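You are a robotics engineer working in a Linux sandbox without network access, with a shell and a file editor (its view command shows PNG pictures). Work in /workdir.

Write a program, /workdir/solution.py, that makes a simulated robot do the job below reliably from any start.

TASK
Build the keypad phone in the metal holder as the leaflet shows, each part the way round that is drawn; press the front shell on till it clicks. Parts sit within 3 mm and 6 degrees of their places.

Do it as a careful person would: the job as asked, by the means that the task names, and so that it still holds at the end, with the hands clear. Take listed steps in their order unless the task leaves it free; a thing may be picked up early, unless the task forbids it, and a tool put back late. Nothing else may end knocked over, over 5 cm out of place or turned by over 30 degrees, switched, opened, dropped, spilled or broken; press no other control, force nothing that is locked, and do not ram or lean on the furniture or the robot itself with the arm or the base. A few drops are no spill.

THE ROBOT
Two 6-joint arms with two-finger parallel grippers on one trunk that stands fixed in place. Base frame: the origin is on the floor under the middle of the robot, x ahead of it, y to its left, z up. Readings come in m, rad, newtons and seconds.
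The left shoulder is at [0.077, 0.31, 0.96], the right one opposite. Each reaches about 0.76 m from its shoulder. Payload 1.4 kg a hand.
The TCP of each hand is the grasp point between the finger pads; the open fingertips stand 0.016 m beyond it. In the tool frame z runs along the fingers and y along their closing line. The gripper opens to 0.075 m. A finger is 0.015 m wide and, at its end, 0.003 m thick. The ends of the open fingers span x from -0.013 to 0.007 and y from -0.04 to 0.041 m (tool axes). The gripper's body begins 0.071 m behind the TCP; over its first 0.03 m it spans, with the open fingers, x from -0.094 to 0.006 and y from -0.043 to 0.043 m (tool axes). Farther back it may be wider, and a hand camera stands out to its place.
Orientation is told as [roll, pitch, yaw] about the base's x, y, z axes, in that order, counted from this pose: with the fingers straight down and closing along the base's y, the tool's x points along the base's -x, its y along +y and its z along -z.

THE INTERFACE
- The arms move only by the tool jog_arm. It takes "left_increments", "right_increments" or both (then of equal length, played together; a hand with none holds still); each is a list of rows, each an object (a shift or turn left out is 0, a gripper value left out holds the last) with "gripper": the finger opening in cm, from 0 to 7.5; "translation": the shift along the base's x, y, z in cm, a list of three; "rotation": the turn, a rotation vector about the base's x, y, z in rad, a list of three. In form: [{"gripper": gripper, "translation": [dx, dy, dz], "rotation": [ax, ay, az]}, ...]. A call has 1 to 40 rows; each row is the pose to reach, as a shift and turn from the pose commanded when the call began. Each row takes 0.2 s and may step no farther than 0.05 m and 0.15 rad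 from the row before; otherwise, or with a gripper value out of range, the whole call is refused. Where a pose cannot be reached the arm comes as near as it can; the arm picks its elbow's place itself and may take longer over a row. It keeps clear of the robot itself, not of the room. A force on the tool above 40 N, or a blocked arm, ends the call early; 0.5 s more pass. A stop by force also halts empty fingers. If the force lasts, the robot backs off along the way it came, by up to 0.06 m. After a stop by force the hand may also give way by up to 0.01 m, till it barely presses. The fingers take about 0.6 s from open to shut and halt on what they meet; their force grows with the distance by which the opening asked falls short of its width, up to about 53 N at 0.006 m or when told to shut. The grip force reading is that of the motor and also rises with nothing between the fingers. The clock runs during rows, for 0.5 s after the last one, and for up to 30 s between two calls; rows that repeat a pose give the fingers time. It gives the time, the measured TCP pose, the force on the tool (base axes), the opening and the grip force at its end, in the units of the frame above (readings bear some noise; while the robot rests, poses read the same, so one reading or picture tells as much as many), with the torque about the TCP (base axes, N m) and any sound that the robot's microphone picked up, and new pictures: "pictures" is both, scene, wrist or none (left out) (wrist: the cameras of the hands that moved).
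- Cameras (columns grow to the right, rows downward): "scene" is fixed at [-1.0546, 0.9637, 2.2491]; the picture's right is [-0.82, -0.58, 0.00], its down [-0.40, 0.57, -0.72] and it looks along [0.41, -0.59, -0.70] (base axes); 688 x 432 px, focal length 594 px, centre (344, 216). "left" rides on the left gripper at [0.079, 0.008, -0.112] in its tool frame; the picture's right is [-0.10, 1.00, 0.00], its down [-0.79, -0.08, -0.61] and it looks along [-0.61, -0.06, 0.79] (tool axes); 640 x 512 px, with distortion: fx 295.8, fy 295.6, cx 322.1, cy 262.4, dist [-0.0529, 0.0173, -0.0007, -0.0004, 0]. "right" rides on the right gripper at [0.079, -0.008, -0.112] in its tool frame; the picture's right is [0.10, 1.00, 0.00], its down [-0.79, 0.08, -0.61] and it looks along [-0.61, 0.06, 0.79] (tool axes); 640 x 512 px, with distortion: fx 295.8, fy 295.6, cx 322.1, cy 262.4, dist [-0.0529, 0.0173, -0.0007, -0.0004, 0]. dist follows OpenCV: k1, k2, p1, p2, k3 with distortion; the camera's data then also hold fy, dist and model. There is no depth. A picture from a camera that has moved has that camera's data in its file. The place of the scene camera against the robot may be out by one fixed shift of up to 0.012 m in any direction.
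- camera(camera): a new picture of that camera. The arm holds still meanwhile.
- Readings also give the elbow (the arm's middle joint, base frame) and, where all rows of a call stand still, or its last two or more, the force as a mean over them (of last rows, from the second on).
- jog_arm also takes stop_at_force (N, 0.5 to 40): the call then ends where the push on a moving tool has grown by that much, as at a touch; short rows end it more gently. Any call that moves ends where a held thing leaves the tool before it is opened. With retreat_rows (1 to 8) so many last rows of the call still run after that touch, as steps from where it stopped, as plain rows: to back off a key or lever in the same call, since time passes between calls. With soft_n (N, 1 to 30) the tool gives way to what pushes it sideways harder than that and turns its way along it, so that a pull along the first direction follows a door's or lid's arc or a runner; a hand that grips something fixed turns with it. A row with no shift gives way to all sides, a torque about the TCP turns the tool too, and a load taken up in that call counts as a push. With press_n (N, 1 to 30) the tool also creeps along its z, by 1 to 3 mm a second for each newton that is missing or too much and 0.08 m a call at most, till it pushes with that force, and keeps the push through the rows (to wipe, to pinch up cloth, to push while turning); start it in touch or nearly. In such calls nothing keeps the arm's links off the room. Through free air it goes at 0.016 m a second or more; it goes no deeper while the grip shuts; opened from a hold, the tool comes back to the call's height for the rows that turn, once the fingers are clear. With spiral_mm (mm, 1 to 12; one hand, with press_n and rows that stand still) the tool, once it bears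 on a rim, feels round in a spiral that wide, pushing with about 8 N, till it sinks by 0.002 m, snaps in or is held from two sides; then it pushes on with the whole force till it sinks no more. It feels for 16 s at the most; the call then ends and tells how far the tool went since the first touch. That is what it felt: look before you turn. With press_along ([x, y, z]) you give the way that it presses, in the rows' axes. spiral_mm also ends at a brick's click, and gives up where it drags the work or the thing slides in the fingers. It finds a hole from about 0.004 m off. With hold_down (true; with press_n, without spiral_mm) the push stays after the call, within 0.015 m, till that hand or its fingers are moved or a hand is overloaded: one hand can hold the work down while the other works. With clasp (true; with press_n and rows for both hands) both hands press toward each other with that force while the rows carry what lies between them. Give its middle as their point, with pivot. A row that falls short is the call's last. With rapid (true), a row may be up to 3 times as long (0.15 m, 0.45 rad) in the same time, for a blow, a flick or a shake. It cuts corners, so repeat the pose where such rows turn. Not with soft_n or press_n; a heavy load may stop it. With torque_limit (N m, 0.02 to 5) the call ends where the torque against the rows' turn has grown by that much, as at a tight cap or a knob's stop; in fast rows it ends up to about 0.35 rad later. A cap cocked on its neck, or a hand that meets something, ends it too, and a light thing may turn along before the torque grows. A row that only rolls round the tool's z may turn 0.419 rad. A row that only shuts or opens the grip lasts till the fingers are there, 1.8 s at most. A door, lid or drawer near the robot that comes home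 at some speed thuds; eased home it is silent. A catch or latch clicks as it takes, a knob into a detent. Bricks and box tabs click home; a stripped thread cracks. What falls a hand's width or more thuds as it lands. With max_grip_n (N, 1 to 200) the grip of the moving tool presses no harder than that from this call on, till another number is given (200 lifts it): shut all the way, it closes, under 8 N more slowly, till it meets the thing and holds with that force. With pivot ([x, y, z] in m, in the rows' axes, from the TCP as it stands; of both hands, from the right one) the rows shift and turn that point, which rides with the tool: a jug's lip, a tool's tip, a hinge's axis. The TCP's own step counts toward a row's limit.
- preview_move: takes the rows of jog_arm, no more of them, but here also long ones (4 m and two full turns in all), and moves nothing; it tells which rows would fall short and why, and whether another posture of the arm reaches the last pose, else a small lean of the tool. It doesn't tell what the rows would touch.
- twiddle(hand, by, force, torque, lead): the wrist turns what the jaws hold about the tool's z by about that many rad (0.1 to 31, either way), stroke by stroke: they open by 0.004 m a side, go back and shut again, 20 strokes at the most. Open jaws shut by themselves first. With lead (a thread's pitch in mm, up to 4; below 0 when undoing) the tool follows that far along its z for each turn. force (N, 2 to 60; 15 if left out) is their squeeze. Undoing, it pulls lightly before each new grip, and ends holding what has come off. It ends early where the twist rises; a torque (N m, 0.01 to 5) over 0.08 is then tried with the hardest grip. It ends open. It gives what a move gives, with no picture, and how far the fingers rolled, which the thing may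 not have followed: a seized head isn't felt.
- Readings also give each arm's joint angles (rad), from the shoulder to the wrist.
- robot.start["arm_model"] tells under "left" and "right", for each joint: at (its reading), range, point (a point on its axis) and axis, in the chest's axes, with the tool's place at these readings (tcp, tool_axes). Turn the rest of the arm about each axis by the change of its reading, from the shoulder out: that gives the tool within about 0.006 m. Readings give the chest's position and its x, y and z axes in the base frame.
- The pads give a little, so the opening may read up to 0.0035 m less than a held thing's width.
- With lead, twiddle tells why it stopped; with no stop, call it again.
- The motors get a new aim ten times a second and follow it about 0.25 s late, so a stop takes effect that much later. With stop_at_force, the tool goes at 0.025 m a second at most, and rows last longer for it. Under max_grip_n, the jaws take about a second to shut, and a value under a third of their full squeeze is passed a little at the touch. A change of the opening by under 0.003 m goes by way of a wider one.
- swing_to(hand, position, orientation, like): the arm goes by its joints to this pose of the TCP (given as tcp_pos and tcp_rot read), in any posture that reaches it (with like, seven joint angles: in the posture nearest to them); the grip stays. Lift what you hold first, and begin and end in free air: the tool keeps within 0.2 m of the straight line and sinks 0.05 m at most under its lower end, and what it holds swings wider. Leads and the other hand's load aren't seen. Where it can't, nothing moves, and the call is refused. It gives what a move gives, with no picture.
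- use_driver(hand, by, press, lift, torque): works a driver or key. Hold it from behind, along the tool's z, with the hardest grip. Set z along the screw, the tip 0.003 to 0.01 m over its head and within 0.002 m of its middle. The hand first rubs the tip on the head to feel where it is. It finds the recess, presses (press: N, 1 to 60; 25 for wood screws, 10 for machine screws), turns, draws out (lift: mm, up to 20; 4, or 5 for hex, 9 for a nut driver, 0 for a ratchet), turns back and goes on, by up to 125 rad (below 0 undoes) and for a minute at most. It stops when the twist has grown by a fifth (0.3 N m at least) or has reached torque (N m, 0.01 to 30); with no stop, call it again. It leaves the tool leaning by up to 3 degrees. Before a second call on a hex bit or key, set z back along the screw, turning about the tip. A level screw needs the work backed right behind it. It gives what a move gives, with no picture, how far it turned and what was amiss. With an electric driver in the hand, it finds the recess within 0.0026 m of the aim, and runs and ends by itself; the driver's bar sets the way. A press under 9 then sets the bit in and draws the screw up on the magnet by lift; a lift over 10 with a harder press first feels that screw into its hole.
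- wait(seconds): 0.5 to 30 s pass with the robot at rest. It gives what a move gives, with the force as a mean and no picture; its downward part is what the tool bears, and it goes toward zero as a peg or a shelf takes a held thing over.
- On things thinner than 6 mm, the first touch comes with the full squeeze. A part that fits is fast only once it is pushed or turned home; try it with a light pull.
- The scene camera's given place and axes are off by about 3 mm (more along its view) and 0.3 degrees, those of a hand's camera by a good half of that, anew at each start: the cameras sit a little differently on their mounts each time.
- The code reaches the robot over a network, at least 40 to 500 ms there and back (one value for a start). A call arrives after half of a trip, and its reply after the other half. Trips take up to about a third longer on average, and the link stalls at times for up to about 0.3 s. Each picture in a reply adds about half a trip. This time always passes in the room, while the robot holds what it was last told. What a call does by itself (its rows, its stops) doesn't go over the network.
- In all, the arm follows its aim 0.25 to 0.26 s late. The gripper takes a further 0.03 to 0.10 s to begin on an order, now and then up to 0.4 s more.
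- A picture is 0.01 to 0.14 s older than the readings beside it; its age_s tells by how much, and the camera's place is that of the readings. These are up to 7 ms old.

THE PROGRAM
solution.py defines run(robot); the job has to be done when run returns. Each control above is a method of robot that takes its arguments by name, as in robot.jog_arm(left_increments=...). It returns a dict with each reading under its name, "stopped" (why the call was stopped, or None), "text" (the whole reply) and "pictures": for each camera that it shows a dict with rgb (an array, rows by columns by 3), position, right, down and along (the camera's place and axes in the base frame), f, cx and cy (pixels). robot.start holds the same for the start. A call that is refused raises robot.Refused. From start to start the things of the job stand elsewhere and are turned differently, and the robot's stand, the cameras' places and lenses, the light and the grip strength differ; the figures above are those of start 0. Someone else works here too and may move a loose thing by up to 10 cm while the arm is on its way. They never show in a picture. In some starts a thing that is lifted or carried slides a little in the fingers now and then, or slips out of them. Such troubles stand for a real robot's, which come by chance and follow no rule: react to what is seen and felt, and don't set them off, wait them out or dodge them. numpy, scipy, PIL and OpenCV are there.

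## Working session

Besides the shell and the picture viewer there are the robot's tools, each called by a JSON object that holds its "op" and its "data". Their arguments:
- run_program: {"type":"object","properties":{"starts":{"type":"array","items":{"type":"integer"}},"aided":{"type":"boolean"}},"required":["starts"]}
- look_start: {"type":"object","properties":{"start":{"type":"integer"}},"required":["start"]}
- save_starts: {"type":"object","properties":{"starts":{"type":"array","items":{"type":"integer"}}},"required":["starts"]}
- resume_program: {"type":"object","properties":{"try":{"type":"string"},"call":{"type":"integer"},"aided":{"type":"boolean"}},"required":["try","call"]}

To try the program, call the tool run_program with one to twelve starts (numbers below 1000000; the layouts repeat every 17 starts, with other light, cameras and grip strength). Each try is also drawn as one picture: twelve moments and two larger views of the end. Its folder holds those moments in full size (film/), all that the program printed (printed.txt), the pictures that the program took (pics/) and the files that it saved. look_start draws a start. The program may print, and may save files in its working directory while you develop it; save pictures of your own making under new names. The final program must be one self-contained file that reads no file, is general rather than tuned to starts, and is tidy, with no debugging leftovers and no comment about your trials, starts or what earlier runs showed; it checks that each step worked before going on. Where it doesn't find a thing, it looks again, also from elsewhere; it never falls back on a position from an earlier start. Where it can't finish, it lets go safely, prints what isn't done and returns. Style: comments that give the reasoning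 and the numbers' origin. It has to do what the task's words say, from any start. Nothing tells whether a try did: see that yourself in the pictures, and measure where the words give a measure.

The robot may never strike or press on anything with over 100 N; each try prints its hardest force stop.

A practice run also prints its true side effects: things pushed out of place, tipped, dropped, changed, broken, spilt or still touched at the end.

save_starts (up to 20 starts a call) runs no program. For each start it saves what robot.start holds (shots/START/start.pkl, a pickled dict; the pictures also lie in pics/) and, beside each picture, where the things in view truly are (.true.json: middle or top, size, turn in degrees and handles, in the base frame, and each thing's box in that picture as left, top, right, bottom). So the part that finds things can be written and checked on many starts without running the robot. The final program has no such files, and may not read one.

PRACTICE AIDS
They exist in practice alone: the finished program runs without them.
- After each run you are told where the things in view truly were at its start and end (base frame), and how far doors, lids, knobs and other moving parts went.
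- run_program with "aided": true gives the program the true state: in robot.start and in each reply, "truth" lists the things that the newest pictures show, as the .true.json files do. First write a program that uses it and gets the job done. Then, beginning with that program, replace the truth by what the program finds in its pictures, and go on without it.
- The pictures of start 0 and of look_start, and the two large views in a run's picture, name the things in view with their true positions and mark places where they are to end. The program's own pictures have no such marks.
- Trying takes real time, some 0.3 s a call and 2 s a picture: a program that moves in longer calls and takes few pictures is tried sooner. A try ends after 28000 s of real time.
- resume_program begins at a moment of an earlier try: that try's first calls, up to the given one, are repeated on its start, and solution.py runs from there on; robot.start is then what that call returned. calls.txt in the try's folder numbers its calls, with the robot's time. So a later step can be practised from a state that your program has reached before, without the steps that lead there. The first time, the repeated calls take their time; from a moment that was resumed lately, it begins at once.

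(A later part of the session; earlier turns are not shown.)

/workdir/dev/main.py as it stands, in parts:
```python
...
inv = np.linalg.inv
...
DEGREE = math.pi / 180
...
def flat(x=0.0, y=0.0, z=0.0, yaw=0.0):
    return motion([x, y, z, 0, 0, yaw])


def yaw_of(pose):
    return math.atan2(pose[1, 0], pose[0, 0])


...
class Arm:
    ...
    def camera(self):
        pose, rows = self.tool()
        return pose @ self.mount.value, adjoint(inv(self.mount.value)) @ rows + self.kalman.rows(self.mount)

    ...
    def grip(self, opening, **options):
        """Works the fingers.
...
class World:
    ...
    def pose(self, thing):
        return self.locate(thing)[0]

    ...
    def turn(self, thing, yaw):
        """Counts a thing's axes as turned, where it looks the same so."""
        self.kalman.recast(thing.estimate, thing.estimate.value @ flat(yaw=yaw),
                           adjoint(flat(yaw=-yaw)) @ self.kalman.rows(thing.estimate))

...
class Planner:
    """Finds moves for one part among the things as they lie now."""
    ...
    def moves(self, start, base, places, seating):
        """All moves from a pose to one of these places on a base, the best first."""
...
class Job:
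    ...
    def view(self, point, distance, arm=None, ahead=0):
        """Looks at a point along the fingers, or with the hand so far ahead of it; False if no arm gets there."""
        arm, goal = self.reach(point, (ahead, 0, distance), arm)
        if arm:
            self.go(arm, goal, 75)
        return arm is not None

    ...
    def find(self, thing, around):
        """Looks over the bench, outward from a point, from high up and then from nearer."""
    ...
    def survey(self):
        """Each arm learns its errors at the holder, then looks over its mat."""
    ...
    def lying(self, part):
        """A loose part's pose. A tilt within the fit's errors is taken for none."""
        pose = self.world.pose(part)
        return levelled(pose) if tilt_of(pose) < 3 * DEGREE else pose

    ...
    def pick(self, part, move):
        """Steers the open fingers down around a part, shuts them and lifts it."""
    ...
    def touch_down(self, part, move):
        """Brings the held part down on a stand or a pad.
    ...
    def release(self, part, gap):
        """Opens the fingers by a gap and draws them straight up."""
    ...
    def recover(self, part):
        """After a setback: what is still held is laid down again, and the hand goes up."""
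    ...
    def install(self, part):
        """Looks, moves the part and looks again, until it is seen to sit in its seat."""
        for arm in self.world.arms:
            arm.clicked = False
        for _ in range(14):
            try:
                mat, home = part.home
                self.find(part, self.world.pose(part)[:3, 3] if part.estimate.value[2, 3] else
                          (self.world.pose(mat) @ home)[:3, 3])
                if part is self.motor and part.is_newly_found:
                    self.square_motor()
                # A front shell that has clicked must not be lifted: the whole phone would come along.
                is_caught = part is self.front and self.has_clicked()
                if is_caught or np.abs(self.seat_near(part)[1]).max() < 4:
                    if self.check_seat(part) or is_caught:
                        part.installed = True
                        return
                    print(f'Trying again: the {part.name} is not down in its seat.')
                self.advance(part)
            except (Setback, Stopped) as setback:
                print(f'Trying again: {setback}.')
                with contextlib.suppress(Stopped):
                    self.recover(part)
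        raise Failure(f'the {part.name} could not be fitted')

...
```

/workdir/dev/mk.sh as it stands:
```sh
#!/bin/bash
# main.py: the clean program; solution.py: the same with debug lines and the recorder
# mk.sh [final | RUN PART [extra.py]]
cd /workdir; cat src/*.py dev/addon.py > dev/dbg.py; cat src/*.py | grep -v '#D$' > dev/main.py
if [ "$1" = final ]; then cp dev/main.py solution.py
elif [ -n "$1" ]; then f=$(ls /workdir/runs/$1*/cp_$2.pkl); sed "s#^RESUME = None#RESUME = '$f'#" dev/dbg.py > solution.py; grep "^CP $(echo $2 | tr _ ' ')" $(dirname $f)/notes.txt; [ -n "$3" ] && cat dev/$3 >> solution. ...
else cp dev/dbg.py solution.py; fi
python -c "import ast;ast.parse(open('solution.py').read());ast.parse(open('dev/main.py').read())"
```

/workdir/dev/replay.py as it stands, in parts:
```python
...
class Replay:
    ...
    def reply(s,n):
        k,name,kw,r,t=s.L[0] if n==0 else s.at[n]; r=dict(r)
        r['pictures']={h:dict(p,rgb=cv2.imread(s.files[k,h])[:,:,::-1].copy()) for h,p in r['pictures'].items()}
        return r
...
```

```bash
cd /workdir; cp dev/final_062.py solution.py; for r in 063_start144 063_start136; do echo == $r; tail -28 runs/$r/motor.txt | cut -c1-150; grep -n "CP motor" -A3 runs/$r/notes.txt | cut -c1-140; done
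```

```text
== 063_start144
157 None None {'centre': [0.44, -0.069, 0.762], 'yaw': -90.0, 'tilt': 0, 'foot_top_z': [0.758, 0.765]}
158 None None {'centre': [0.44, -0.069, 0.762], 'yaw': -90.0, 'tilt': 0, 'foot_top_z': [0.758, 0.765]}
159 462.1 0.0207 {'centre': [0.44, -0.069, 0.762], 'yaw': -90.0, 'tilt': 0, 'foot_top_z': [0.758, 0.765]}
160 466.3 0.0207 {'centre': [0.44, -0.069, 0.762], 'yaw': -90.0, 'tilt': 0, 'foot_top_z': [0.758, 0.765]}
161 469.8 0.0207 {'centre': [0.44, -0.069, 0.762], 'yaw': -90.0, 'tilt': 0, 'foot_top_z': [0.758, 0.765]}
162 473.1 0.0207 {'centre': [0.44, -0.069, 0.762], 'yaw': -90.0, 'tilt': 0, 'foot_top_z': [0.758, 0.765]}
163 476.7 0.0207 {'centre': [0.44, -0.069, 0.762], 'yaw': -90.0, 'tilt': 0, 'foot_top_z': [0.758, 0.765]}
164 480.6 0.0207 {'centre': [0.44, -0.069, 0.762], 'yaw': -90.0, 'tilt': 0, 'foot_top_z': [0.758, 0.765]}
165 484.2 0.0207 {'centre': [0.44, -0.069, 0.762], 'yaw': -90.0, 'tilt': 0, 'foot_top_z': [0.758, 0.765]}
166 487.8 0.0207 {'centre': [0.44, -0.069, 0.762], 'yaw': -90.0, 'tilt': 0, 'foot_top_z': [0.758, 0.765]}
167 489.1 0.0207 {'centre': [0.44, -0.069, 0.762], 'yaw': -90.0, 'tilt': 0, 'foot_top_z': [0.758, 0.765]}
168 491.2 0.0207 {'centre': [0.44, -0.069, 0.762], 'yaw': -90.0, 'tilt': 1, 'foot_top_z': [0.759, 0.765]}
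169 492.9 0.0207 {'centre': [0.439, -0.069, 0.784], 'yaw': -90.0, 'tilt': 1, 'foot_top_z': [0.78, 0.787]}
170 496.2 0.0207 {'centre': [0.438, -0.071, 0.777], 'yaw': -90.0, 'tilt': 2, 'foot_top_z': [0.773, 0.78]}
171 499.4 0.0207 {'centre': [0.439, -0.07, 0.766], 'yaw': -90.0, 'tilt': 1, 'foot_top_z': [0.762, 0.769]}
172 502.1 0.0207 {'centre': [0.439, -0.07, 0.762], 'yaw': -90.0, 'tilt': 1, 'foot_top_z': [0.758, 0.765]}
173 506.8 0.0207 {'centre': [0.486, -0.082, 0.763], 'yaw': -90.0, 'tilt': 2, 'foot_top_z': [0.76, 0.767]}
174 510.2 0.0207 {'centre': [0.487, -0.079, 0.759], 'yaw': -89.0, 'tilt': 1, 'foot_top_z': [0.756, 0.763]}
175 513.8 0.0207 {'centre': [0.486, -0.08, 0.76], 'yaw': -90.0, 'tilt': 1, 'foot_top_z': [0.756, 0.763]}
176 517.4 0.0207 {'centre': [0.488, -0.08, 0.76], 'yaw': -90.0, 'tilt': 1, 'foot_top_z': [0.757, 0.764]}
177 521.0 0.0207 {'centre': [0.486, -0.08, 0.758], 'yaw': -89.0, 'tilt': 2, 'foot_top_z': [0.754, 0.762]}
178 523.5 0.0207 {'centre': [0.487, -0.079, 0.755], 'yaw': -89.0, 'tilt': 1, 'foot_top_z': [0.752, 0.759]}
179 525.0 0.0207 {'centre': [0.487, -0.079, 0.755], 'yaw': -89.0, 'tilt': 1, 'foot_top_z': [0.752, 0.759]}
180 526.2 0.0207 {'centre': [0.486, -0.079, 0.755], 'yaw': -89.0, 'tilt': 0, 'foot_top_z': [0.752, 0.758]}
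181 527.9 0.0207 {'centre': [0.486, -0.079, 0.755], 'yaw': -89.0, 'tilt': 0, 'foot_top_z': [0.752, 0.758]}
182 None None {'centre': [0.486, -0.079, 0.755], 'yaw': -89.0, 'tilt': 0, 'foot_top_z': [0.752, 0.758]}
183 532.8 0.0207 {'centre': [0.486, -0.079, 0.755], 'yaw': -89.0, 'tilt': 0, 'foot_top_z': [0.752, 0.758]}
184 540.2 0.0207 {'centre': [0.486, -0.079, 0.755], 'yaw': -89.0, 'tilt': 0, 'foot_top_z': [0.752, 0.758]}
144:CP motor call 131
145-[139 398s l] PLAN motor left lean 20 tip 2.9 width 12.0 gaps (4.5, 4.5) to battery 0 yaw -90 cost 0.9 | holder:0.90/3 front :0.82/0 rear
146-[140 408s l] go [-0.54 -1.09 -3.26] | holder:0.67/1 rear s:0.76/1 left m:0.85/2 loudsp:0.92/4 torch:0.82/1 motor:0.98/2 rear c:0.95/1
147-[140 408s l] stand [-0.08  0.27 -0.3 ] | holder:0.67/1 rear s:0.76/1 left m:0.85/2 loudsp:0.92/4 torch:0.82/1 motor:0.98/2 rear c:0.95/1
== 063_start136
99 315.7 0.0107 {'centre': [0.491, -0.022, 0.762], 'yaw': -90.0, 'tilt': 0, 'foot_top_z': [0.758, 0.765]}
100 317.2 0.0197 {'centre': [0.491, -0.022, 0.762], 'yaw': -90.0, 'tilt': 0, 'foot_top_z': [0.759, 0.765]}
101 319.1 0.0197 {'centre': [0.491, -0.022, 0.762], 'yaw': -90.0, 'tilt': 0, 'foot_top_z': [0.759, 0.765]}
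102 327.8 0.0197 {'centre': [0.491, -0.022, 0.762], 'yaw': -90.0, 'tilt': 0, 'foot_top_z': [0.759, 0.765]}
103 None None {'centre': [0.491, -0.022, 0.762], 'yaw': -90.0, 'tilt': 0, 'foot_top_z': [0.759, 0.765]}
104 None None {'centre': [0.491, -0.022, 0.762], 'yaw': -90.0, 'tilt': 0, 'foot_top_z': [0.759, 0.765]}
105 None None {'centre': [0.491, -0.022, 0.762], 'yaw': -90.0, 'tilt': 0, 'foot_top_z': [0.759, 0.765]}
106 337.2 0.0197 {'centre': [0.491, -0.022, 0.762], 'yaw': -90.0, 'tilt': 0, 'foot_top_z': [0.759, 0.765]}
107 342.4 0.0197 {'centre': [0.491, -0.022, 0.762], 'yaw': -90.0, 'tilt': 0, 'foot_top_z': [0.759, 0.765]}
108 346.1 0.0197 {'centre': [0.491, -0.022, 0.762], 'yaw': -90.0, 'tilt': 0, 'foot_top_z': [0.759, 0.765]}
109 349.7 0.0197 {'centre': [0.491, -0.022, 0.762], 'yaw': -90.0, 'tilt': 0, 'foot_top_z': [0.759, 0.765]}
110 351.2 0.0197 {'centre': [0.491, -0.022, 0.762], 'yaw': -90.0, 'tilt': 0, 'foot_top_z': [0.759, 0.765]}
111 353.4 0.0197 {'centre': [0.491, -0.022, 0.762], 'yaw': -90.0, 'tilt': 0, 'foot_top_z': [0.759, 0.765]}
112 355.3 0.0197 {'centre': [0.491, -0.022, 0.785], 'yaw': -90.0, 'tilt': 0, 'foot_top_z': [0.781, 0.788]}
113 358.9 0.0197 {'centre': [0.491, -0.021, 0.778], 'yaw': -90.0, 'tilt': 2, 'foot_top_z': [0.775, 0.782]}
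114 362.4 0.0197 {'centre': [0.49, -0.022, 0.765], 'yaw': -90.0, 'tilt': 1, 'foot_top_z': [0.762, 0.769]}
115 365.4 0.0197 {'centre': [0.49, -0.021, 0.762], 'yaw': -90.0, 'tilt': 1, 'foot_top_z': [0.758, 0.765]}
116 370.3 0.0197 {'centre': [0.536, -0.032, 0.764], 'yaw': -90.0, 'tilt': 2, 'foot_top_z': [0.76, 0.767]}
117 374.1 0.0197 {'centre': [0.536, -0.031, 0.757], 'yaw': -90.0, 'tilt': 2, 'foot_top_z': [0.753, 0.76]}
118 378.3 0.0197 {'centre': [0.536, -0.031, 0.756], 'yaw': -90.0, 'tilt': 2, 'foot_top_z': [0.753, 0.76]}
119 382.5 0.0197 {'centre': [0.537, -0.03, 0.761], 'yaw': -90.0, 'tilt': 2, 'foot_top_z': [0.757, 0.764]}
120 385.4 0.0197 {'centre': [0.538, -0.029, 0.755], 'yaw': -90.0, 'tilt': 2, 'foot_top_z': [0.752, 0.759]}
121 387.1 0.0197 {'centre': [0.539, -0.029, 0.757], 'yaw': -90.0, 'tilt': 2, 'foot_top_z': [0.754, 0.761]}
122 388.6 0.0197 {'centre': [0.537, -0.03, 0.755], 'yaw': -91.0, 'tilt': 0, 'foot_top_z': [0.752, 0.758]}
123 390.5 0.0197 {'centre': [0.537, -0.03, 0.755], 'yaw': -91.0, 'tilt': 0, 'foot_top_z': [0.752, 0.758]}
124 None None {'centre': [0.537, -0.03, 0.755], 'yaw': -91.0, 'tilt': 0, 'foot_top_z': [0.752, 0.758]}
125 398.2 0.0197 {'centre': [0.537, -0.03, 0.755], 'yaw': -91.0, 'tilt': 0, 'foot_top_z': [0.752, 0.758]}
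126 405.8 0.0197 {'centre': [0.537, -0.03, 0.755], 'yaw': -91.0, 'tilt': 0, 'foot_top_z': [0.752, 0.758]}
90:CP motor call 79
91-[87 270s l] PLAN motor left lean 20 tip 2.9 width 12.0 gaps (4.5, 4.5) to battery 0 yaw -1 cost 0.9 | holder:0.99/2 front :0.84/0 rear s:
92-[88 279s l] go [ 0.89 -1.68  4.61] | holder:0.95/0 front :0.80/0 rear s:1.00/0 left m:0.82/5 torch:1.00/2 motor:1.00/0 rear c:1.00/2
93-[88 279s l] stand [-0.37  0.84 -1.12] | holder:0.95/0 front :0.80/0 rear s:1.00/0 left m:0.82/5 torch:1.00/2 motor:1.00/0 rear c:1.00/2
```

```bash
cd /workdir; ls runs/062_start144/pics/*.png | sed 's/.*\///; s/.png//' | tr '\n' ' ' | cut -c1-3500 | fold -w 200 | sed -n 4,14p; cat runs/062_start144/pics/$(ls runs/062_start144/pics | grep json | sed -n 100p)
```

```text
t 149_left 155_left 158_left 159_left 160_left 162_left 165_left 170_right 172_right 173_right 174_right 179_right 185_right 186_right 189_right 190_right 191_right 193_right 194_right 195_right 196_r
ight 199_right 201_right 207_left 208_left 209_left 210_left 213_left 214_left 216_left 217_left 218_left 219_left 220_left 223_left 226_left 236_left 237_left 238_left 240_left 241_left 242_left 245_
left 246_left 247_left 248_left 251_left 257_right 258_right 259_right 260_right 264_right 265_right 266_right 267_right 268_right 269_right 270_right 273_right 275_right 281_left 282_left 283_left 28
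4_left 285_left 288_left 289_left 290_left 291_left 293_left 294_left 295_left 296_left 297_left 300_left 302_left 306_right 308_right 309_right 310_right 313_right 314_right 315_right 316_right 317_r
ight 318_right 319_right 320_right 322_right 325_right 327_right 331_right 332_right 333_right 334_right 337_right 338_right 339_right 341_right 342_right 343_right 344_right 345_right 346_right 349_r
ight 351_right 356_right 357_right 358_right 360_right 363_right 365_right 366_right 367_right 370_right 373_right 374_right 375_right 376_right 380_right 381_right 382_right 385_right 388_right 390_r
ight 392_right 394_right 396_right 399_right 401_right 405_right 406_right 407_right 408_right 409_right 412_right 413_right 414_right 415_right 416_right 417_right 418_right 419_right 423_right 425_r
ight 428_right 429_right 430_right 431_right 436_right 437_right 440_right 441_right 442_right 443_right 444_right 448_right 450_right 453_right 454_right 455_right 456_right 459_right 460_right 461_r
ight 462_right 463_right 466_right 468_right 
{"position": [0.5542, 0.2427, 0.9121], "right": [0.9965, -0.0586, 0.0596], "down": [-0.083, -0.6123, 0.7862], "along": [-0.0095, -0.7884, -0.6151], "f": 295.8, "cx": 322.1, "cy": 262.4, "fy": 295.6, "dist": [-0.0529, 0.0173, -0.0007, -0.0004, 0], "model": "radial", "age_s": 0.102}
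```

```bash
cd /workdir; cat > solution.py <<'E'
def run(robot):
    for cam in ('left', 'right'):
        T = robot.camera(camera=cam).get('truth') or ()
        for t in (T['things'] if isinstance(T, dict) else T):
            if 'motor' in t['name']: print(cam, robot.start['time'], t)
E
awk '{print $1, $2, $4}' runs/062_start144/calls.txt | sed -n 180,275p | awk '{printf "%s:%s%s ", $1, $2, ($3=="preview_move"?"p":"")}'
```

```text
180:515.8 181:519.4 182:522.2 183:523.6 184:524.7 185:526.4 186:526.9p 187:527.1p 188:531.5 189:532.6p 190:532.7p 191:532.9p 192:536.2p 193:536.4p 194:543.8 195:544.0p 196:544.1p 197:553.0 198:557.8 199:561.3 200:564.3 201:567.8 202:571.2 203:572.4 204:574.1 205:575.9 206:581.8 207:585.0 208:587.6 209:589.3 210:590.3 211:592.0 212:600.5 213:600.7p 214:600.9p 215:601.0p 216:609.5 217:614.8 218:618.5 219:621.7 220:623.0 221:624.6 222:626.3 223:629.6 224:632.8 225:635.4 226:640.1 227:643.5 228:646.1 229:647.5 230:648.7 231:650.6 232:651.1p 233:655.6 234:664.4 235:664.5p 236:664.7p 237:664.8p 238:670.9 239:675.4 240:678.7 241:681.7 242:685.1 243:686.2 244:688.0 245:689.7 246:695.1 247:698.6 248:701.3 249:706.1 250:709.8 251:713.6 252:717.5 253:720.2 254:721.7 255:722.7 256:724.4 257:725.0p 258:729.4 259:737.5 260:737.6p 261:737.8p 262:744.7 263:748.0 264:751.3 265:754.6 266:755.8 267:757.6 268:759.3 269:764.6 270:767.7 271:771.0 272:774.7 273:778.2 274:781.7 275:785.2 
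```

{"op": "resume_program", "data": {"try": "062_start144", "call": 228, "aided": true}}

```text
start 144: the program ran to its end; ended at 647 s after 2 calls; force stops 0; side effects: keypad motor is still touched; picture: runs/064_start144/film.png
truly, at the start (base frame, m): rear shell middle [0.439, -0.028, 0.757], turned 82.0 degrees; small battery middle [0.365, 0.14, 0.755], turned 90.0 degrees; loudspeaker middle [0.445, 0.14, 0.755], turned 0.0 degrees; rear camera middle [0.5, 0.14, 0.755], turned -90.0 degrees; vibration motor middle [0.555, 0.14, 0.755], turned -90.0 degrees; torch module middle [0.515, 0.055, 0.755], turned 0.0 degrees; main board middle [0.408, -0.218, 0.754], turned -93.0 degrees; display module middle [0.383, -0.311, 0.754], turned 87.0 degrees; earpiece middle [0.458, -0.315, 0.754], turned -93.0 degrees; keypad middle [0.538, -0.32, 0.756], turned -93.0 degrees; front shell middle [0.563, -0.229, 0.75], turned -93.0 degrees; parts rest middle [0.485, -0.272, 0.746], turned -93.0 degrees; mended phone middle [0.405, -0.41, 0.748], turned -86.0 degrees; parts rest middle [0.455, 0.095, 0.746], turned -90.0 degrees; boxed charger middle [0.545, -0.41, 0.749], turned -95.0 degrees; brown mailer left inner wall middle [0.405, -0.531, 0.741], turned to -0.0 degrees (shut 90.0, open 0.0)
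truly, at the end (base frame, m): rear shell middle [0.455, -0.07, 0.756], turned -90.0 degrees; small battery middle [0.432, -0.07, 0.755], turned -90.0 degrees; loudspeaker middle [0.469, -0.07, 0.755], turned 91.0 degrees; rear camera middle [0.5, 0.14, 0.755], turned -90.0 degrees; vibration motor middle [0.488, -0.079, 0.755], turned -79.0 degrees; torch module middle [0.504, -0.07, 0.755], turned -90.0 degrees; main board middle [0.408, -0.218, 0.754], turned -93.0 degrees; display module middle [0.383, -0.311, 0.754], turned 87.0 degrees; keypad middle [0.538, -0.32, 0.756], turned -93.0 degrees; front shell middle [0.563, -0.229, 0.75], turned -93.0 degrees; parts rest middle [0.455, 0.095, 0.746], turned -90.0 degrees; parts rest middle [0.485, -0.272, 0.746], turned -93.0 degrees; leaflet middle [0.822, -0.091, 0.873], turned -88.0 degrees; boxed charger middle [0.545, -0.41, 0.749], turned -95.0 degrees; mended phone middle [0.405, -0.41, 0.748], turned -86.0 degrees
truly, parts that move: brown mailer left inner wall turns from 90 (shut) to 0 (open) degrees: -0 at the start, -0 to -0 on the way, -0 at the end; brown mailer left front ear turns from 90 (shut) to 0 (open) degrees: -0 at the start, -0 to -0 on the way, -0 at the end; brown mailer left wall top turns from 90 (shut) to 0 (open) degrees: -0 at the start, -0 to -0 on the way, -0 at the end; brown mailer left outer wall turns from 90 (shut) to 0 (open) degrees: -0 at the start, -0 to -0 on the way, -0 at the end
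left 646.1 {'name': 'vibration motor', 'centre': [0.488, -0.079, 0.755], 'size': [0.012, 0.012, 0.007], 'yaw': -79.0, 'tilt': 1, 'foot_top_z': [0.751, 0.758]}
right 646.1 {'name': 'vibration motor', 'centre': [0.488, -0.079, 0.755], 'size': [0.012, 0.012, 0.007], 'yaw': -79.0, 'tilt': 1, 'foot_top_z': [0.751, 0.758]}
```

{"op": "resume_program", "data": {"try": "062_start144", "call": 212, "aided": true}}

```text
start 144: the program ran to its end; ended at 601 s after 2 calls; force stops 0; side effects: none; picture: runs/065_start144/film.png
truly, at the start (base frame, m): rear shell middle [0.439, -0.028, 0.757], turned 82.0 degrees; small battery middle [0.365, 0.14, 0.755], turned 90.0 degrees; loudspeaker middle [0.445, 0.14, 0.755], turned 0.0 degrees; rear camera middle [0.5, 0.14, 0.755], turned -90.0 degrees; vibration motor middle [0.555, 0.14, 0.755], turned -90.0 degrees; torch module middle [0.515, 0.055, 0.755], turned 0.0 degrees; main board middle [0.408, -0.218, 0.754], turned -93.0 degrees; display module middle [0.383, -0.311, 0.754], turned 87.0 degrees; earpiece middle [0.458, -0.315, 0.754], turned -93.0 degrees; keypad middle [0.538, -0.32, 0.756], turned -93.0 degrees; front shell middle [0.563, -0.229, 0.75], turned -93.0 degrees; parts rest middle [0.485, -0.272, 0.746], turned -93.0 degrees; mended phone middle [0.405, -0.41, 0.748], turned -86.0 degrees; parts rest middle [0.455, 0.095, 0.746], turned -90.0 degrees; boxed charger middle [0.545, -0.41, 0.749], turned -95.0 degrees; brown mailer left inner wall middle [0.405, -0.531, 0.741], turned to -0.0 degrees (shut 90.0, open 0.0)
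truly, at the end (base frame, m): rear shell middle [0.455, -0.07, 0.756], turned -90.0 degrees; small battery middle [0.432, -0.07, 0.755], turned -90.0 degrees; loudspeaker middle [0.469, -0.07, 0.755], turned 91.0 degrees; rear camera middle [0.5, 0.14, 0.755], turned -90.0 degrees; vibration motor middle [0.441, -0.071, 0.762], turned -79.0 degrees; torch module middle [0.504, -0.07, 0.755], turned -90.0 degrees; main board middle [0.408, -0.218, 0.754], turned -93.0 degrees; display module middle [0.383, -0.311, 0.754], turned 87.0 degrees; keypad middle [0.538, -0.32, 0.756], turned -93.0 degrees; front shell middle [0.563, -0.229, 0.75], turned -93.0 degrees; mended phone middle [0.405, -0.41, 0.748], turned -86.0 degrees; brown mailer left inner wall middle [0.405, -0.531, 0.741], turned to -0.0 degrees (shut 90.0, open 0.0); brown mailer left front ear middle [0.326, -0.605, 0.741], turned to -0.0 degrees (shut 90.0, open 0.0); brown mailer left wall top middle [0.405, -0.563, 0.741], turned to -0.0 degrees (shut 90.0, open 0.0); brown mailer left outer wall middle [0.405, -0.595, 0.741], turned to -0.0 degrees (shut 90.0, open 0.0); parts rest middle [0.485, -0.272, 0.746], turned -93.0 degrees
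truly, parts that move: brown mailer left inner wall turns from 90 (shut) to 0 (open) degrees: -0 at the start, -0 to -0 on the way, -0 at the end; brown mailer left front ear turns from 90 (shut) to 0 (open) degrees: -0 at the start, -0 to -0 on the way, -0 at the end; brown mailer left wall top turns from 90 (shut) to 0 (open) degrees: -0 at the start, -0 to -0 on the way, -0 at the end; brown mailer left outer wall turns from 90 (shut) to 0 (open) degrees: -0 at the start, -0 to -0 on the way, -0 at the end
left 600.5 {'name': 'vibration motor', 'centre': [0.441, -0.071, 0.762], 'size': [0.012, 0.012, 0.007], 'yaw': -79.0, 'tilt': 0, 'foot_top_z': [0.759, 0.765]}
right 600.5 {'name': 'vibration motor', 'centre': [0.441, -0.071, 0.762], 'size': [0.012, 0.012, 0.007], 'yaw': -79.0, 'tilt': 0, 'foot_top_z': [0.759, 0.765]}
```

```bash
cd /workdir; cat > dev/x_roll.py <<'E'

def true_yaw(reply):
    T = reply.get('truth') or ()
    for t in (T['things'] if isinstance(T, dict) else T):
        if 'motor' in t['name']: return t['yaw']
def _run(robot):
    job = Job(robot); job.survey(); w, motor = job.world, job.motor
    mat, home = motor.home
    job.find(motor, (w.pose(mat) @ home)[:3, 3]); job.view(w.pose(motor)[:3, 3], 65, w.arms[0])
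    for offset in OFFSETS:
        try:
            before = true_yaw(w.arm.reply)
            w.turn(motor, (before + offset) * DEGREE - yaw_of(w.pose(motor)) + (yaw_of(w.pose(job.holder)) + math.pi / 2))
            place = home @ flat(yaw=yaw_of(inv(w.pose(mat)) @ w.pose(motor)))
            move = next(m for m in Planner(w, motor).moves(job.lying(motor), mat, [place], False) if m.arm is w.arms[0] and m.grip.lean > 0.3)
            job.pick(motor, move); a = true_yaw(move.arm.reply), round(move.arm.opening, 1)
            job.touch_down(motor, move); b = true_yaw(move.arm.reply), round(move.arm.opening, 1)
            job.release(motor, 4.5)
            print('offset', offset, 'before', before, 'lifted', a, 'down', b, 'after', true_yaw(move.arm.reply))
        except (Setback, Stopped) as e:
            print('setback', e); job.recover(motor)
OFFSETS = (0, 4, -4, 8, -8, 11.25, 16, -16)
E
bash dev/mk.sh; cat dev/x_roll.py >> solution.py
```

```text
(no output)
```

{"op": "run_program", "data": {"starts": [146,148], "aided": true}}

```text
start 146: the program ran to its end; ended at 388 s after 134 calls; force stops 0; side effects: none; picture: runs/066_start146/film.png
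truly, at the start (base frame, m): rear shell middle [0.375, 0.131, 0.758], turned 166.0 degrees; small battery middle [0.315, 0.34, 0.755], turned 90.0 degrees; loudspeaker middle [0.395, 0.34, 0.755], turned 0.0 degrees; rear camera middle [0.45, 0.34, 0.755], turned -90.0 degrees; vibration motor middle [0.505, 0.34, 0.755], turned -90.0 degrees; torch module middle [0.465, 0.255, 0.755], turned 0.0 degrees; main board middle [0.372, -0.01, 0.754], turned -85.0 degrees; display module middle [0.359, -0.106, 0.754], turned 95.0 degrees; earpiece middle [0.434, -0.1, 0.754], turned -85.0 degrees; keypad middle [0.514, -0.094, 0.756], turned -85.0 degrees; front shell middle [0.526, 0.0, 0.75], turned -85.0 degrees; brown mailer left front ear middle [0.276, -0.405, 0.741], turned to -0.0 degrees (shut 90.0, open 0.0); brown mailer left outer wall middle [0.355, -0.395, 0.741], turned to -0.0 degrees (shut 90.0, open 0.0); brown mailer left wall top middle [0.355, -0.362, 0.741], turned to -0.0 degrees (shut 90.0, open 0.0); brown mailer left inner wall middle [0.355, -0.331, 0.741], turned to -0.0 degrees (shut 90.0, open 0.0); parts rest middle [0.405, 0.295, 0.746], turned -90.0 degrees
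truly, at the end (base frame, m): rear shell middle [0.375, 0.131, 0.758], turned 166.0 degrees; small battery middle [0.315, 0.34, 0.755], turned 90.0 degrees; loudspeaker middle [0.395, 0.34, 0.755], turned 0.0 degrees; rear camera middle [0.45, 0.34, 0.755], turned -90.0 degrees; vibration motor middle [0.525, 0.339, 0.747], turned -54.0 degrees; torch module middle [0.465, 0.255, 0.755], turned 0.0 degrees; main board middle [0.372, -0.01, 0.754], turned -85.0 degrees; display module middle [0.359, -0.106, 0.754], turned 95.0 degrees; earpiece middle [0.434, -0.1, 0.754], turned -85.0 degrees; keypad middle [0.514, -0.094, 0.756], turned -85.0 degrees; front shell middle [0.526, 0.0, 0.75], turned -85.0 degrees; parts rest middle [0.405, 0.295, 0.746], turned -90.0 degrees; brown mailer left front ear middle [0.276, -0.405, 0.741], turned to -0.0 degrees (shut 90.0, open 0.0); brown mailer left outer wall middle [0.355, -0.395, 0.741], turned to -0.0 degrees (shut 90.0, open 0.0); brown mailer front wall middle [0.275, -0.515, 0.741], turned to 0.0 degrees (shut 90.0, open 0.0); brown mailer left wall top middle [0.355, -0.362, 0.741], turned to -0.0 degrees (shut 90.0, open 0.0)
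truly, parts that move: brown mailer left front ear turns from 90 (shut) to 0 (open) degrees: -0 at the start, -0 to -0 on the way, -0 at the end; brown mailer left outer wall turns from 90 (shut) to 0 (open) degrees: -0 at the start, -0 to -0 on the way, -0 at the end; brown mailer left wall top turns from 90 (shut) to 0 (open) degrees: -0 at the start, -0 to -0 on the way, -0 at the end; brown mailer left inner wall turns from 90 (shut) to 0 (open) degrees: -0 at the start, -0 to -0 on the way, -0 at the end; brown mailer front wall turns from 90 (shut) to 0 (open) degrees: 0 at the start, 0 to 0 on the way, 0 at the end; brown mailer back wall turns from 90 (shut) to 0 (open) degrees: -0 at the start, -0 to -0 on the way, -0 at the end
offset 0 before -90.0 lifted (-91.0, 10.7) down (-91.0, 10.7) after -91.0
offset 4 before -91.0 lifted (-94.0, 10.7) down (-94.0, 10.7) after -94.0
offset -4 before -94.0 lifted (-94.0, 10.7) down (-93.0, 10.7) after -93.0
offset 8 before -93.0 lifted (-93.0, 11.1) down (-93.0, 11.1) after -93.0
offset -8 before -93.0 lifted (-92.0, 10.7) down (-92.0, 10.7) after -92.0
offset 11.25 before -92.0 lifted (-92.0, 10.7) down (-92.0, 10.7) after -92.0
offset 16 before -92.0 lifted (-91.0, 11.1) down (-91.0, 11.1) after -91.0
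setback the motor is not where it was
real seconds 526

start 148: the program ran to its end; ended at 442 s after 140 calls; force stops 0; side effects: none; picture: runs/066_start148/film.png
truly, at the start (base frame, m): rear shell middle [0.397, 0.088, 0.76], turned -51.0 degrees; small battery middle [0.315, 0.29, 0.755], turned 90.0 degrees; loudspeaker middle [0.395, 0.29, 0.755], turned 0.0 degrees; rear camera middle [0.45, 0.29, 0.755], turned -90.0 degrees; vibration motor middle [0.505, 0.29, 0.755], turned -90.0 degrees; torch module middle [0.465, 0.205, 0.755], turned 0.0 degrees; main board middle [0.33, -0.035, 0.754], turned -90.0 degrees; display module middle [0.31, -0.13, 0.754], turned 90.0 degrees; earpiece middle [0.385, -0.13, 0.754], turned -90.0 degrees; keypad middle [0.465, -0.13, 0.756], turned -90.0 degrees; front shell middle [0.544, 0.023, 0.749], turned 103.0 degrees; parts rest middle [0.41, -0.085, 0.746], turned -90.0 degrees; parts rest middle [0.405, 0.245, 0.746], turned -90.0 degrees; mended phone middle [0.355, -0.26, 0.748], turned -86.0 degrees; boxed charger middle [0.495, -0.26, 0.749], turned -95.0 degrees; brown mailer left inner wall middle [0.355, -0.381, 0.741], turned to -0.0 degrees (shut 90.0, open 0.0)
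truly, at the end (base frame, m): rear shell middle [0.397, 0.088, 0.76], turned -51.0 degrees; small battery middle [0.315, 0.29, 0.755], turned 90.0 degrees; loudspeaker middle [0.395, 0.29, 0.755], turned 0.0 degrees; rear camera middle [0.45, 0.29, 0.755], turned -90.0 degrees; vibration motor middle [0.508, 0.29, 0.755], turned -73.0 degrees; torch module middle [0.465, 0.205, 0.755], turned 0.0 degrees; main board middle [0.33, -0.035, 0.754], turned -90.0 degrees; display module middle [0.31, -0.13, 0.754], turned 90.0 degrees; earpiece middle [0.385, -0.13, 0.754], turned -90.0 degrees; keypad middle [0.465, -0.13, 0.756], turned -90.0 degrees; front shell middle [0.544, 0.023, 0.749], turned 103.0 degrees; parts rest middle [0.405, 0.245, 0.746], turned -90.0 degrees; brown mailer left front ear middle [0.276, -0.455, 0.741], turned to -0.0 degrees (shut 90.0, open 0.0); brown mailer left wall top middle [0.355, -0.412, 0.741], turned to -0.0 degrees (shut 90.0, open 0.0); brown mailer left outer wall middle [0.355, -0.445, 0.741], turned to -0.0 degrees (shut 90.0, open 0.0); brown mailer left inner wall middle [0.355, -0.381, 0.741], turned to -0.0 degrees (shut 90.0, open 0.0)
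truly, parts that move: brown mailer left inner wall turns from 90 (shut) to 0 (open) degrees: -0 at the start, -0 to -0 on the way, -0 at the end; brown mailer left wall top turns from 90 (shut) to 0 (open) degrees: -0 at the start, -0 to -0 on the way, -0 at the end; brown mailer left outer wall turns from 90 (shut) to 0 (open) degrees: -0 at the start, -0 to -0 on the way, -0 at the end; brown mailer front wall turns from 90 (shut) to 0 (open) degrees: 0 at the start, 0 to 0 on the way, 0 at the end; brown mailer left back ear turns from 90 (shut) to 0 (open) degrees: 0 at the start, 0 to 0 on the way, 0 at the end; brown mailer back wall turns from 90 (shut) to 0 (open) degrees: -0 at the start, -0 to -0 on the way, -0 at the end; brown mailer left front ear turns from 90 (shut) to 0 (open) degrees: -0 at the start, -0 to -0 on the way, -0 at the end
offset 0 before -90.0 lifted (-90.0, 10.6) down (-90.0, 10.6) after -90.0
offset 4 before -90.0 lifted (-90.0, 10.6) down (-91.0, 10.6) after -91.0
offset -4 before -91.0 lifted (-89.0, 10.6) down (-89.0, 10.6) after -89.0
offset 8 before -89.0 lifted (-89.0, 10.6) down (-89.0, 10.6) after -89.0
offset -8 before -89.0 lifted (-73.0, 10.6) down (-73.0, 10.6) after -73.0
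offset 11.25 before -73.0 lifted (-74.0, 10.6) down (-73.0, 10.6) after -73.0
offset 16 before -73.0 lifted (-73.0, 10.6) down (-73.0, 10.6) after -73.0
offset -16 before -73.0 lifted (-73.0, 11.0) down (-73.0, 11.0) after -73.0
real seconds 581
```

```bash
cd /workdir; cp dev/final_062.py solution.py
```

```text
(no output)
```

```bash
cd /workdir; cmp solution.py runs/062_start151/solution.py && echo same; for d in runs/0{37,38,39,40,45,49,53,54,61,62}_*; do s=${d##*start}; echo "$(basename $d) L$((s%17)): $(grep -h 'Trying\|Giving\|built\|Trace' $d/printed.txt | sed 's/Trying again: //; s/Not done.*//; s/stopped in row [0-9]* //; s/; the commanded pose.*//; s/The phone is built.*/OK/' | tr '\n' '|' | cut -c1-260)"; done
```

```text
same
037_start31 L14: the left arm cannot reach.|the left arm cannot reach.|the left arm cannot reach.|the left arm cannot reach.|the left arm cannot reach.|the left arm cannot reach.|the left arm cannot reach.|Giving up: too many setbacks. |
037_start90 L5: the torch has slid in the fingers.|(right hand): the held thing left the tool|the keypad is not where it was.|the keypad is not down in its seat.|OK|
037_start92 L7: the earpiece sits too deep in the fingers.|the front shell is not where it was.|OK|
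037_start97 L12: (left hand): the held thing left the tool|the battery is not where it was.|(left hand): the held thing left the tool|the battery is not where it was.|the battery has moved.|OK|
038_start33 L16: (right hand): the held thing left the tool|the rear shell is not where it was.|the main board has come up with the rear shell.|the rear shell is not where it was.|the main board has come up with the rear shell.|Giving up: the rear shell is jammed in the part u
038_start37 L3: the main board has come up with the rear shell.|the main board has come up with the rear shell.|the main board has come up with the rear shell.|Giving up: the rear shell is jammed in the part under it, and is left rather than forced. |
038_start48 L14: OK|
038_start96 L11: OK|
039_start100 L15: the battery is not down in its seat.|the display has slid in the fingers.|OK|
039_start102 L0: the earpiece sits too deep in the fingers.|the fingers do not get down around the keypad.|Giving up: the front shell is nowhere to be seen. |
039_start103 L1: the rear camera is not down in its seat.|the left arm cannot reach.|the earpiece sits too deep in the fingers.|the display is not where it was.|the left arm cannot reach.|no grip on the display takes it to its seat.|no grip on the display takes it to its seat.
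039_start110 L8: the main board is not down in its seat.|(right hand): the held thing left the tool|the main board is not where it was.|no grip on the display takes it to its seat.|(right hand): the held thing left the tool|the display is not where it was.|OK|
039_start111 L9: the motor sits too deep in the fingers.|(right hand): the held thing left the tool|the display is not where it was.|OK|
039_start112 L10: OK|
040_start104 L2: OK|
040_start106 L4: the battery is not where it was.|OK|
040_start108 L6: OK|
040_start119 L0: OK|
040_start120 L1: the left arm cannot reach.|the rear shell has slid in the fingers.|OK|
040_start132 L13: the earpiece sits too deep in the fingers.|the display is not where it was.|the display is not where it was.|the display is not where it was.|OK|
045_start205 L1: OK|
045_start211 L7: the fingers do not get down around the earpiece.|the earpiece sits too deep in the fingers.|OK|
045_start212 L8: OK|
045_start213 L9: the rear shell has moved.|the torch has slid in the fingers.|the loudspeaker has slid in the fingers.|the loudspeaker is not where it was.|OK|
045_start214 L10: the front shell is not where it was.|OK|
045_start215 L11: OK|
045_start217 L13: OK|
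045_start218 L14: (right hand): the held thing left the tool|the rear shell is not where it was.|the main board has come up with the rear shell.|the main board has come up with the rear shell.|Giving up: the rear shell is jammed in the part under it, and is left rather than for
049_start204 L0: OK|
049_start206 L2: the motor is not where it was.|OK|
049_start207 L3: the main board has come up with the rear shell.|the main board has come up with the rear shell.|the main board has come up with the rear shell.|Giving up: the rear shell is jammed in the main board, and is left rather than forced. |
049_start208 L4: OK|
049_start220 L16: the main board has come up with the rear shell.|the main board has come up with the rear shell.|the main board has come up with the rear shell.|Giving up: the rear shell is jammed in the main board, and is left rather than forced. |
049_start235 L14: the main board has come up with the rear shell.|the main board has come up with the rear shell.|the main board has come up with the rear shell.|Giving up: the rear shell is jammed in the main board, and is left rather than forced. |
053_start252 L14: Giving up: stop. |
053_start269 L14: Giving up: stop. |
053_start286 L14: Giving up: stop. |
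053_start303 L14: (right hand): the held thing left the tool|the rear shell is not where it was.|Giving up: stop. |
054_start221 L0: the torch is not down in its seat.|no grip on the torch takes it to its seat.|the left arm cannot reach.|Giving up: the left arm fell short. |
054_start222 L1: OK|
054_start224 L3: the main board has come up with the rear shell.|the main board has come up with the rear shell.|Giving up: the rear shell is jammed in the main board, and is left rather than forced. |
054_start230 L9: OK|
054_start237 L16: the fingers do not get down around the rear shell.|the main board has come up with the rear shell.|the main board has come up with the rear shell.|Giving up: the rear shell is jammed in the main board, and is left rather than forced. |
054_start320 L14: OK|
061_start135 L16: the fingers do not get down around the rear shell.|the main board has come up with the rear shell.|the main board has come up with the rear shell.|Giving up: the rear shell is jammed in the main board, and is left rather than forced. |
061_start136 L0: OK|
061_start137 L1: the fingers did not close on the rear shell.|the rear shell is not where it was.|OK|
061_start138 L2: OK|
061_start139 L3: (right hand): the held thing left the tool|the rear shell is not where it was.|the main board has come up with the rear shell.|the main board has come up with the rear shell.|Giving up: the rear shell is jammed in the main board, and is left rather than forced
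061_start140 L4: the battery is not where it was.|the loudspeaker sits too deep in the fingers.|OK|
061_start141 L5: OK|
062_start142 L6: OK|
062_start143 L7: the earpiece sits too deep in the fingers.|OK|
062_start144 L8: (right hand): the held thing left the tool|the display is not where it was.|OK|
062_start145 L9: the rear shell is not where it was.|the loudspeaker sits too deep in the fingers.|OK|
062_start146 L10: OK|
062_start147 L11: OK|
062_start148 L12: the earpiece sits too deep in the fingers.|OK|
062_start149 L13: (left hand): the held thing left the tool|the rear shell is not where it was.|OK|
062_start150 L14: OK|
062_start151 L15: (left hand): the held thing left the tool|the rear shell is not where it was.|OK|
```

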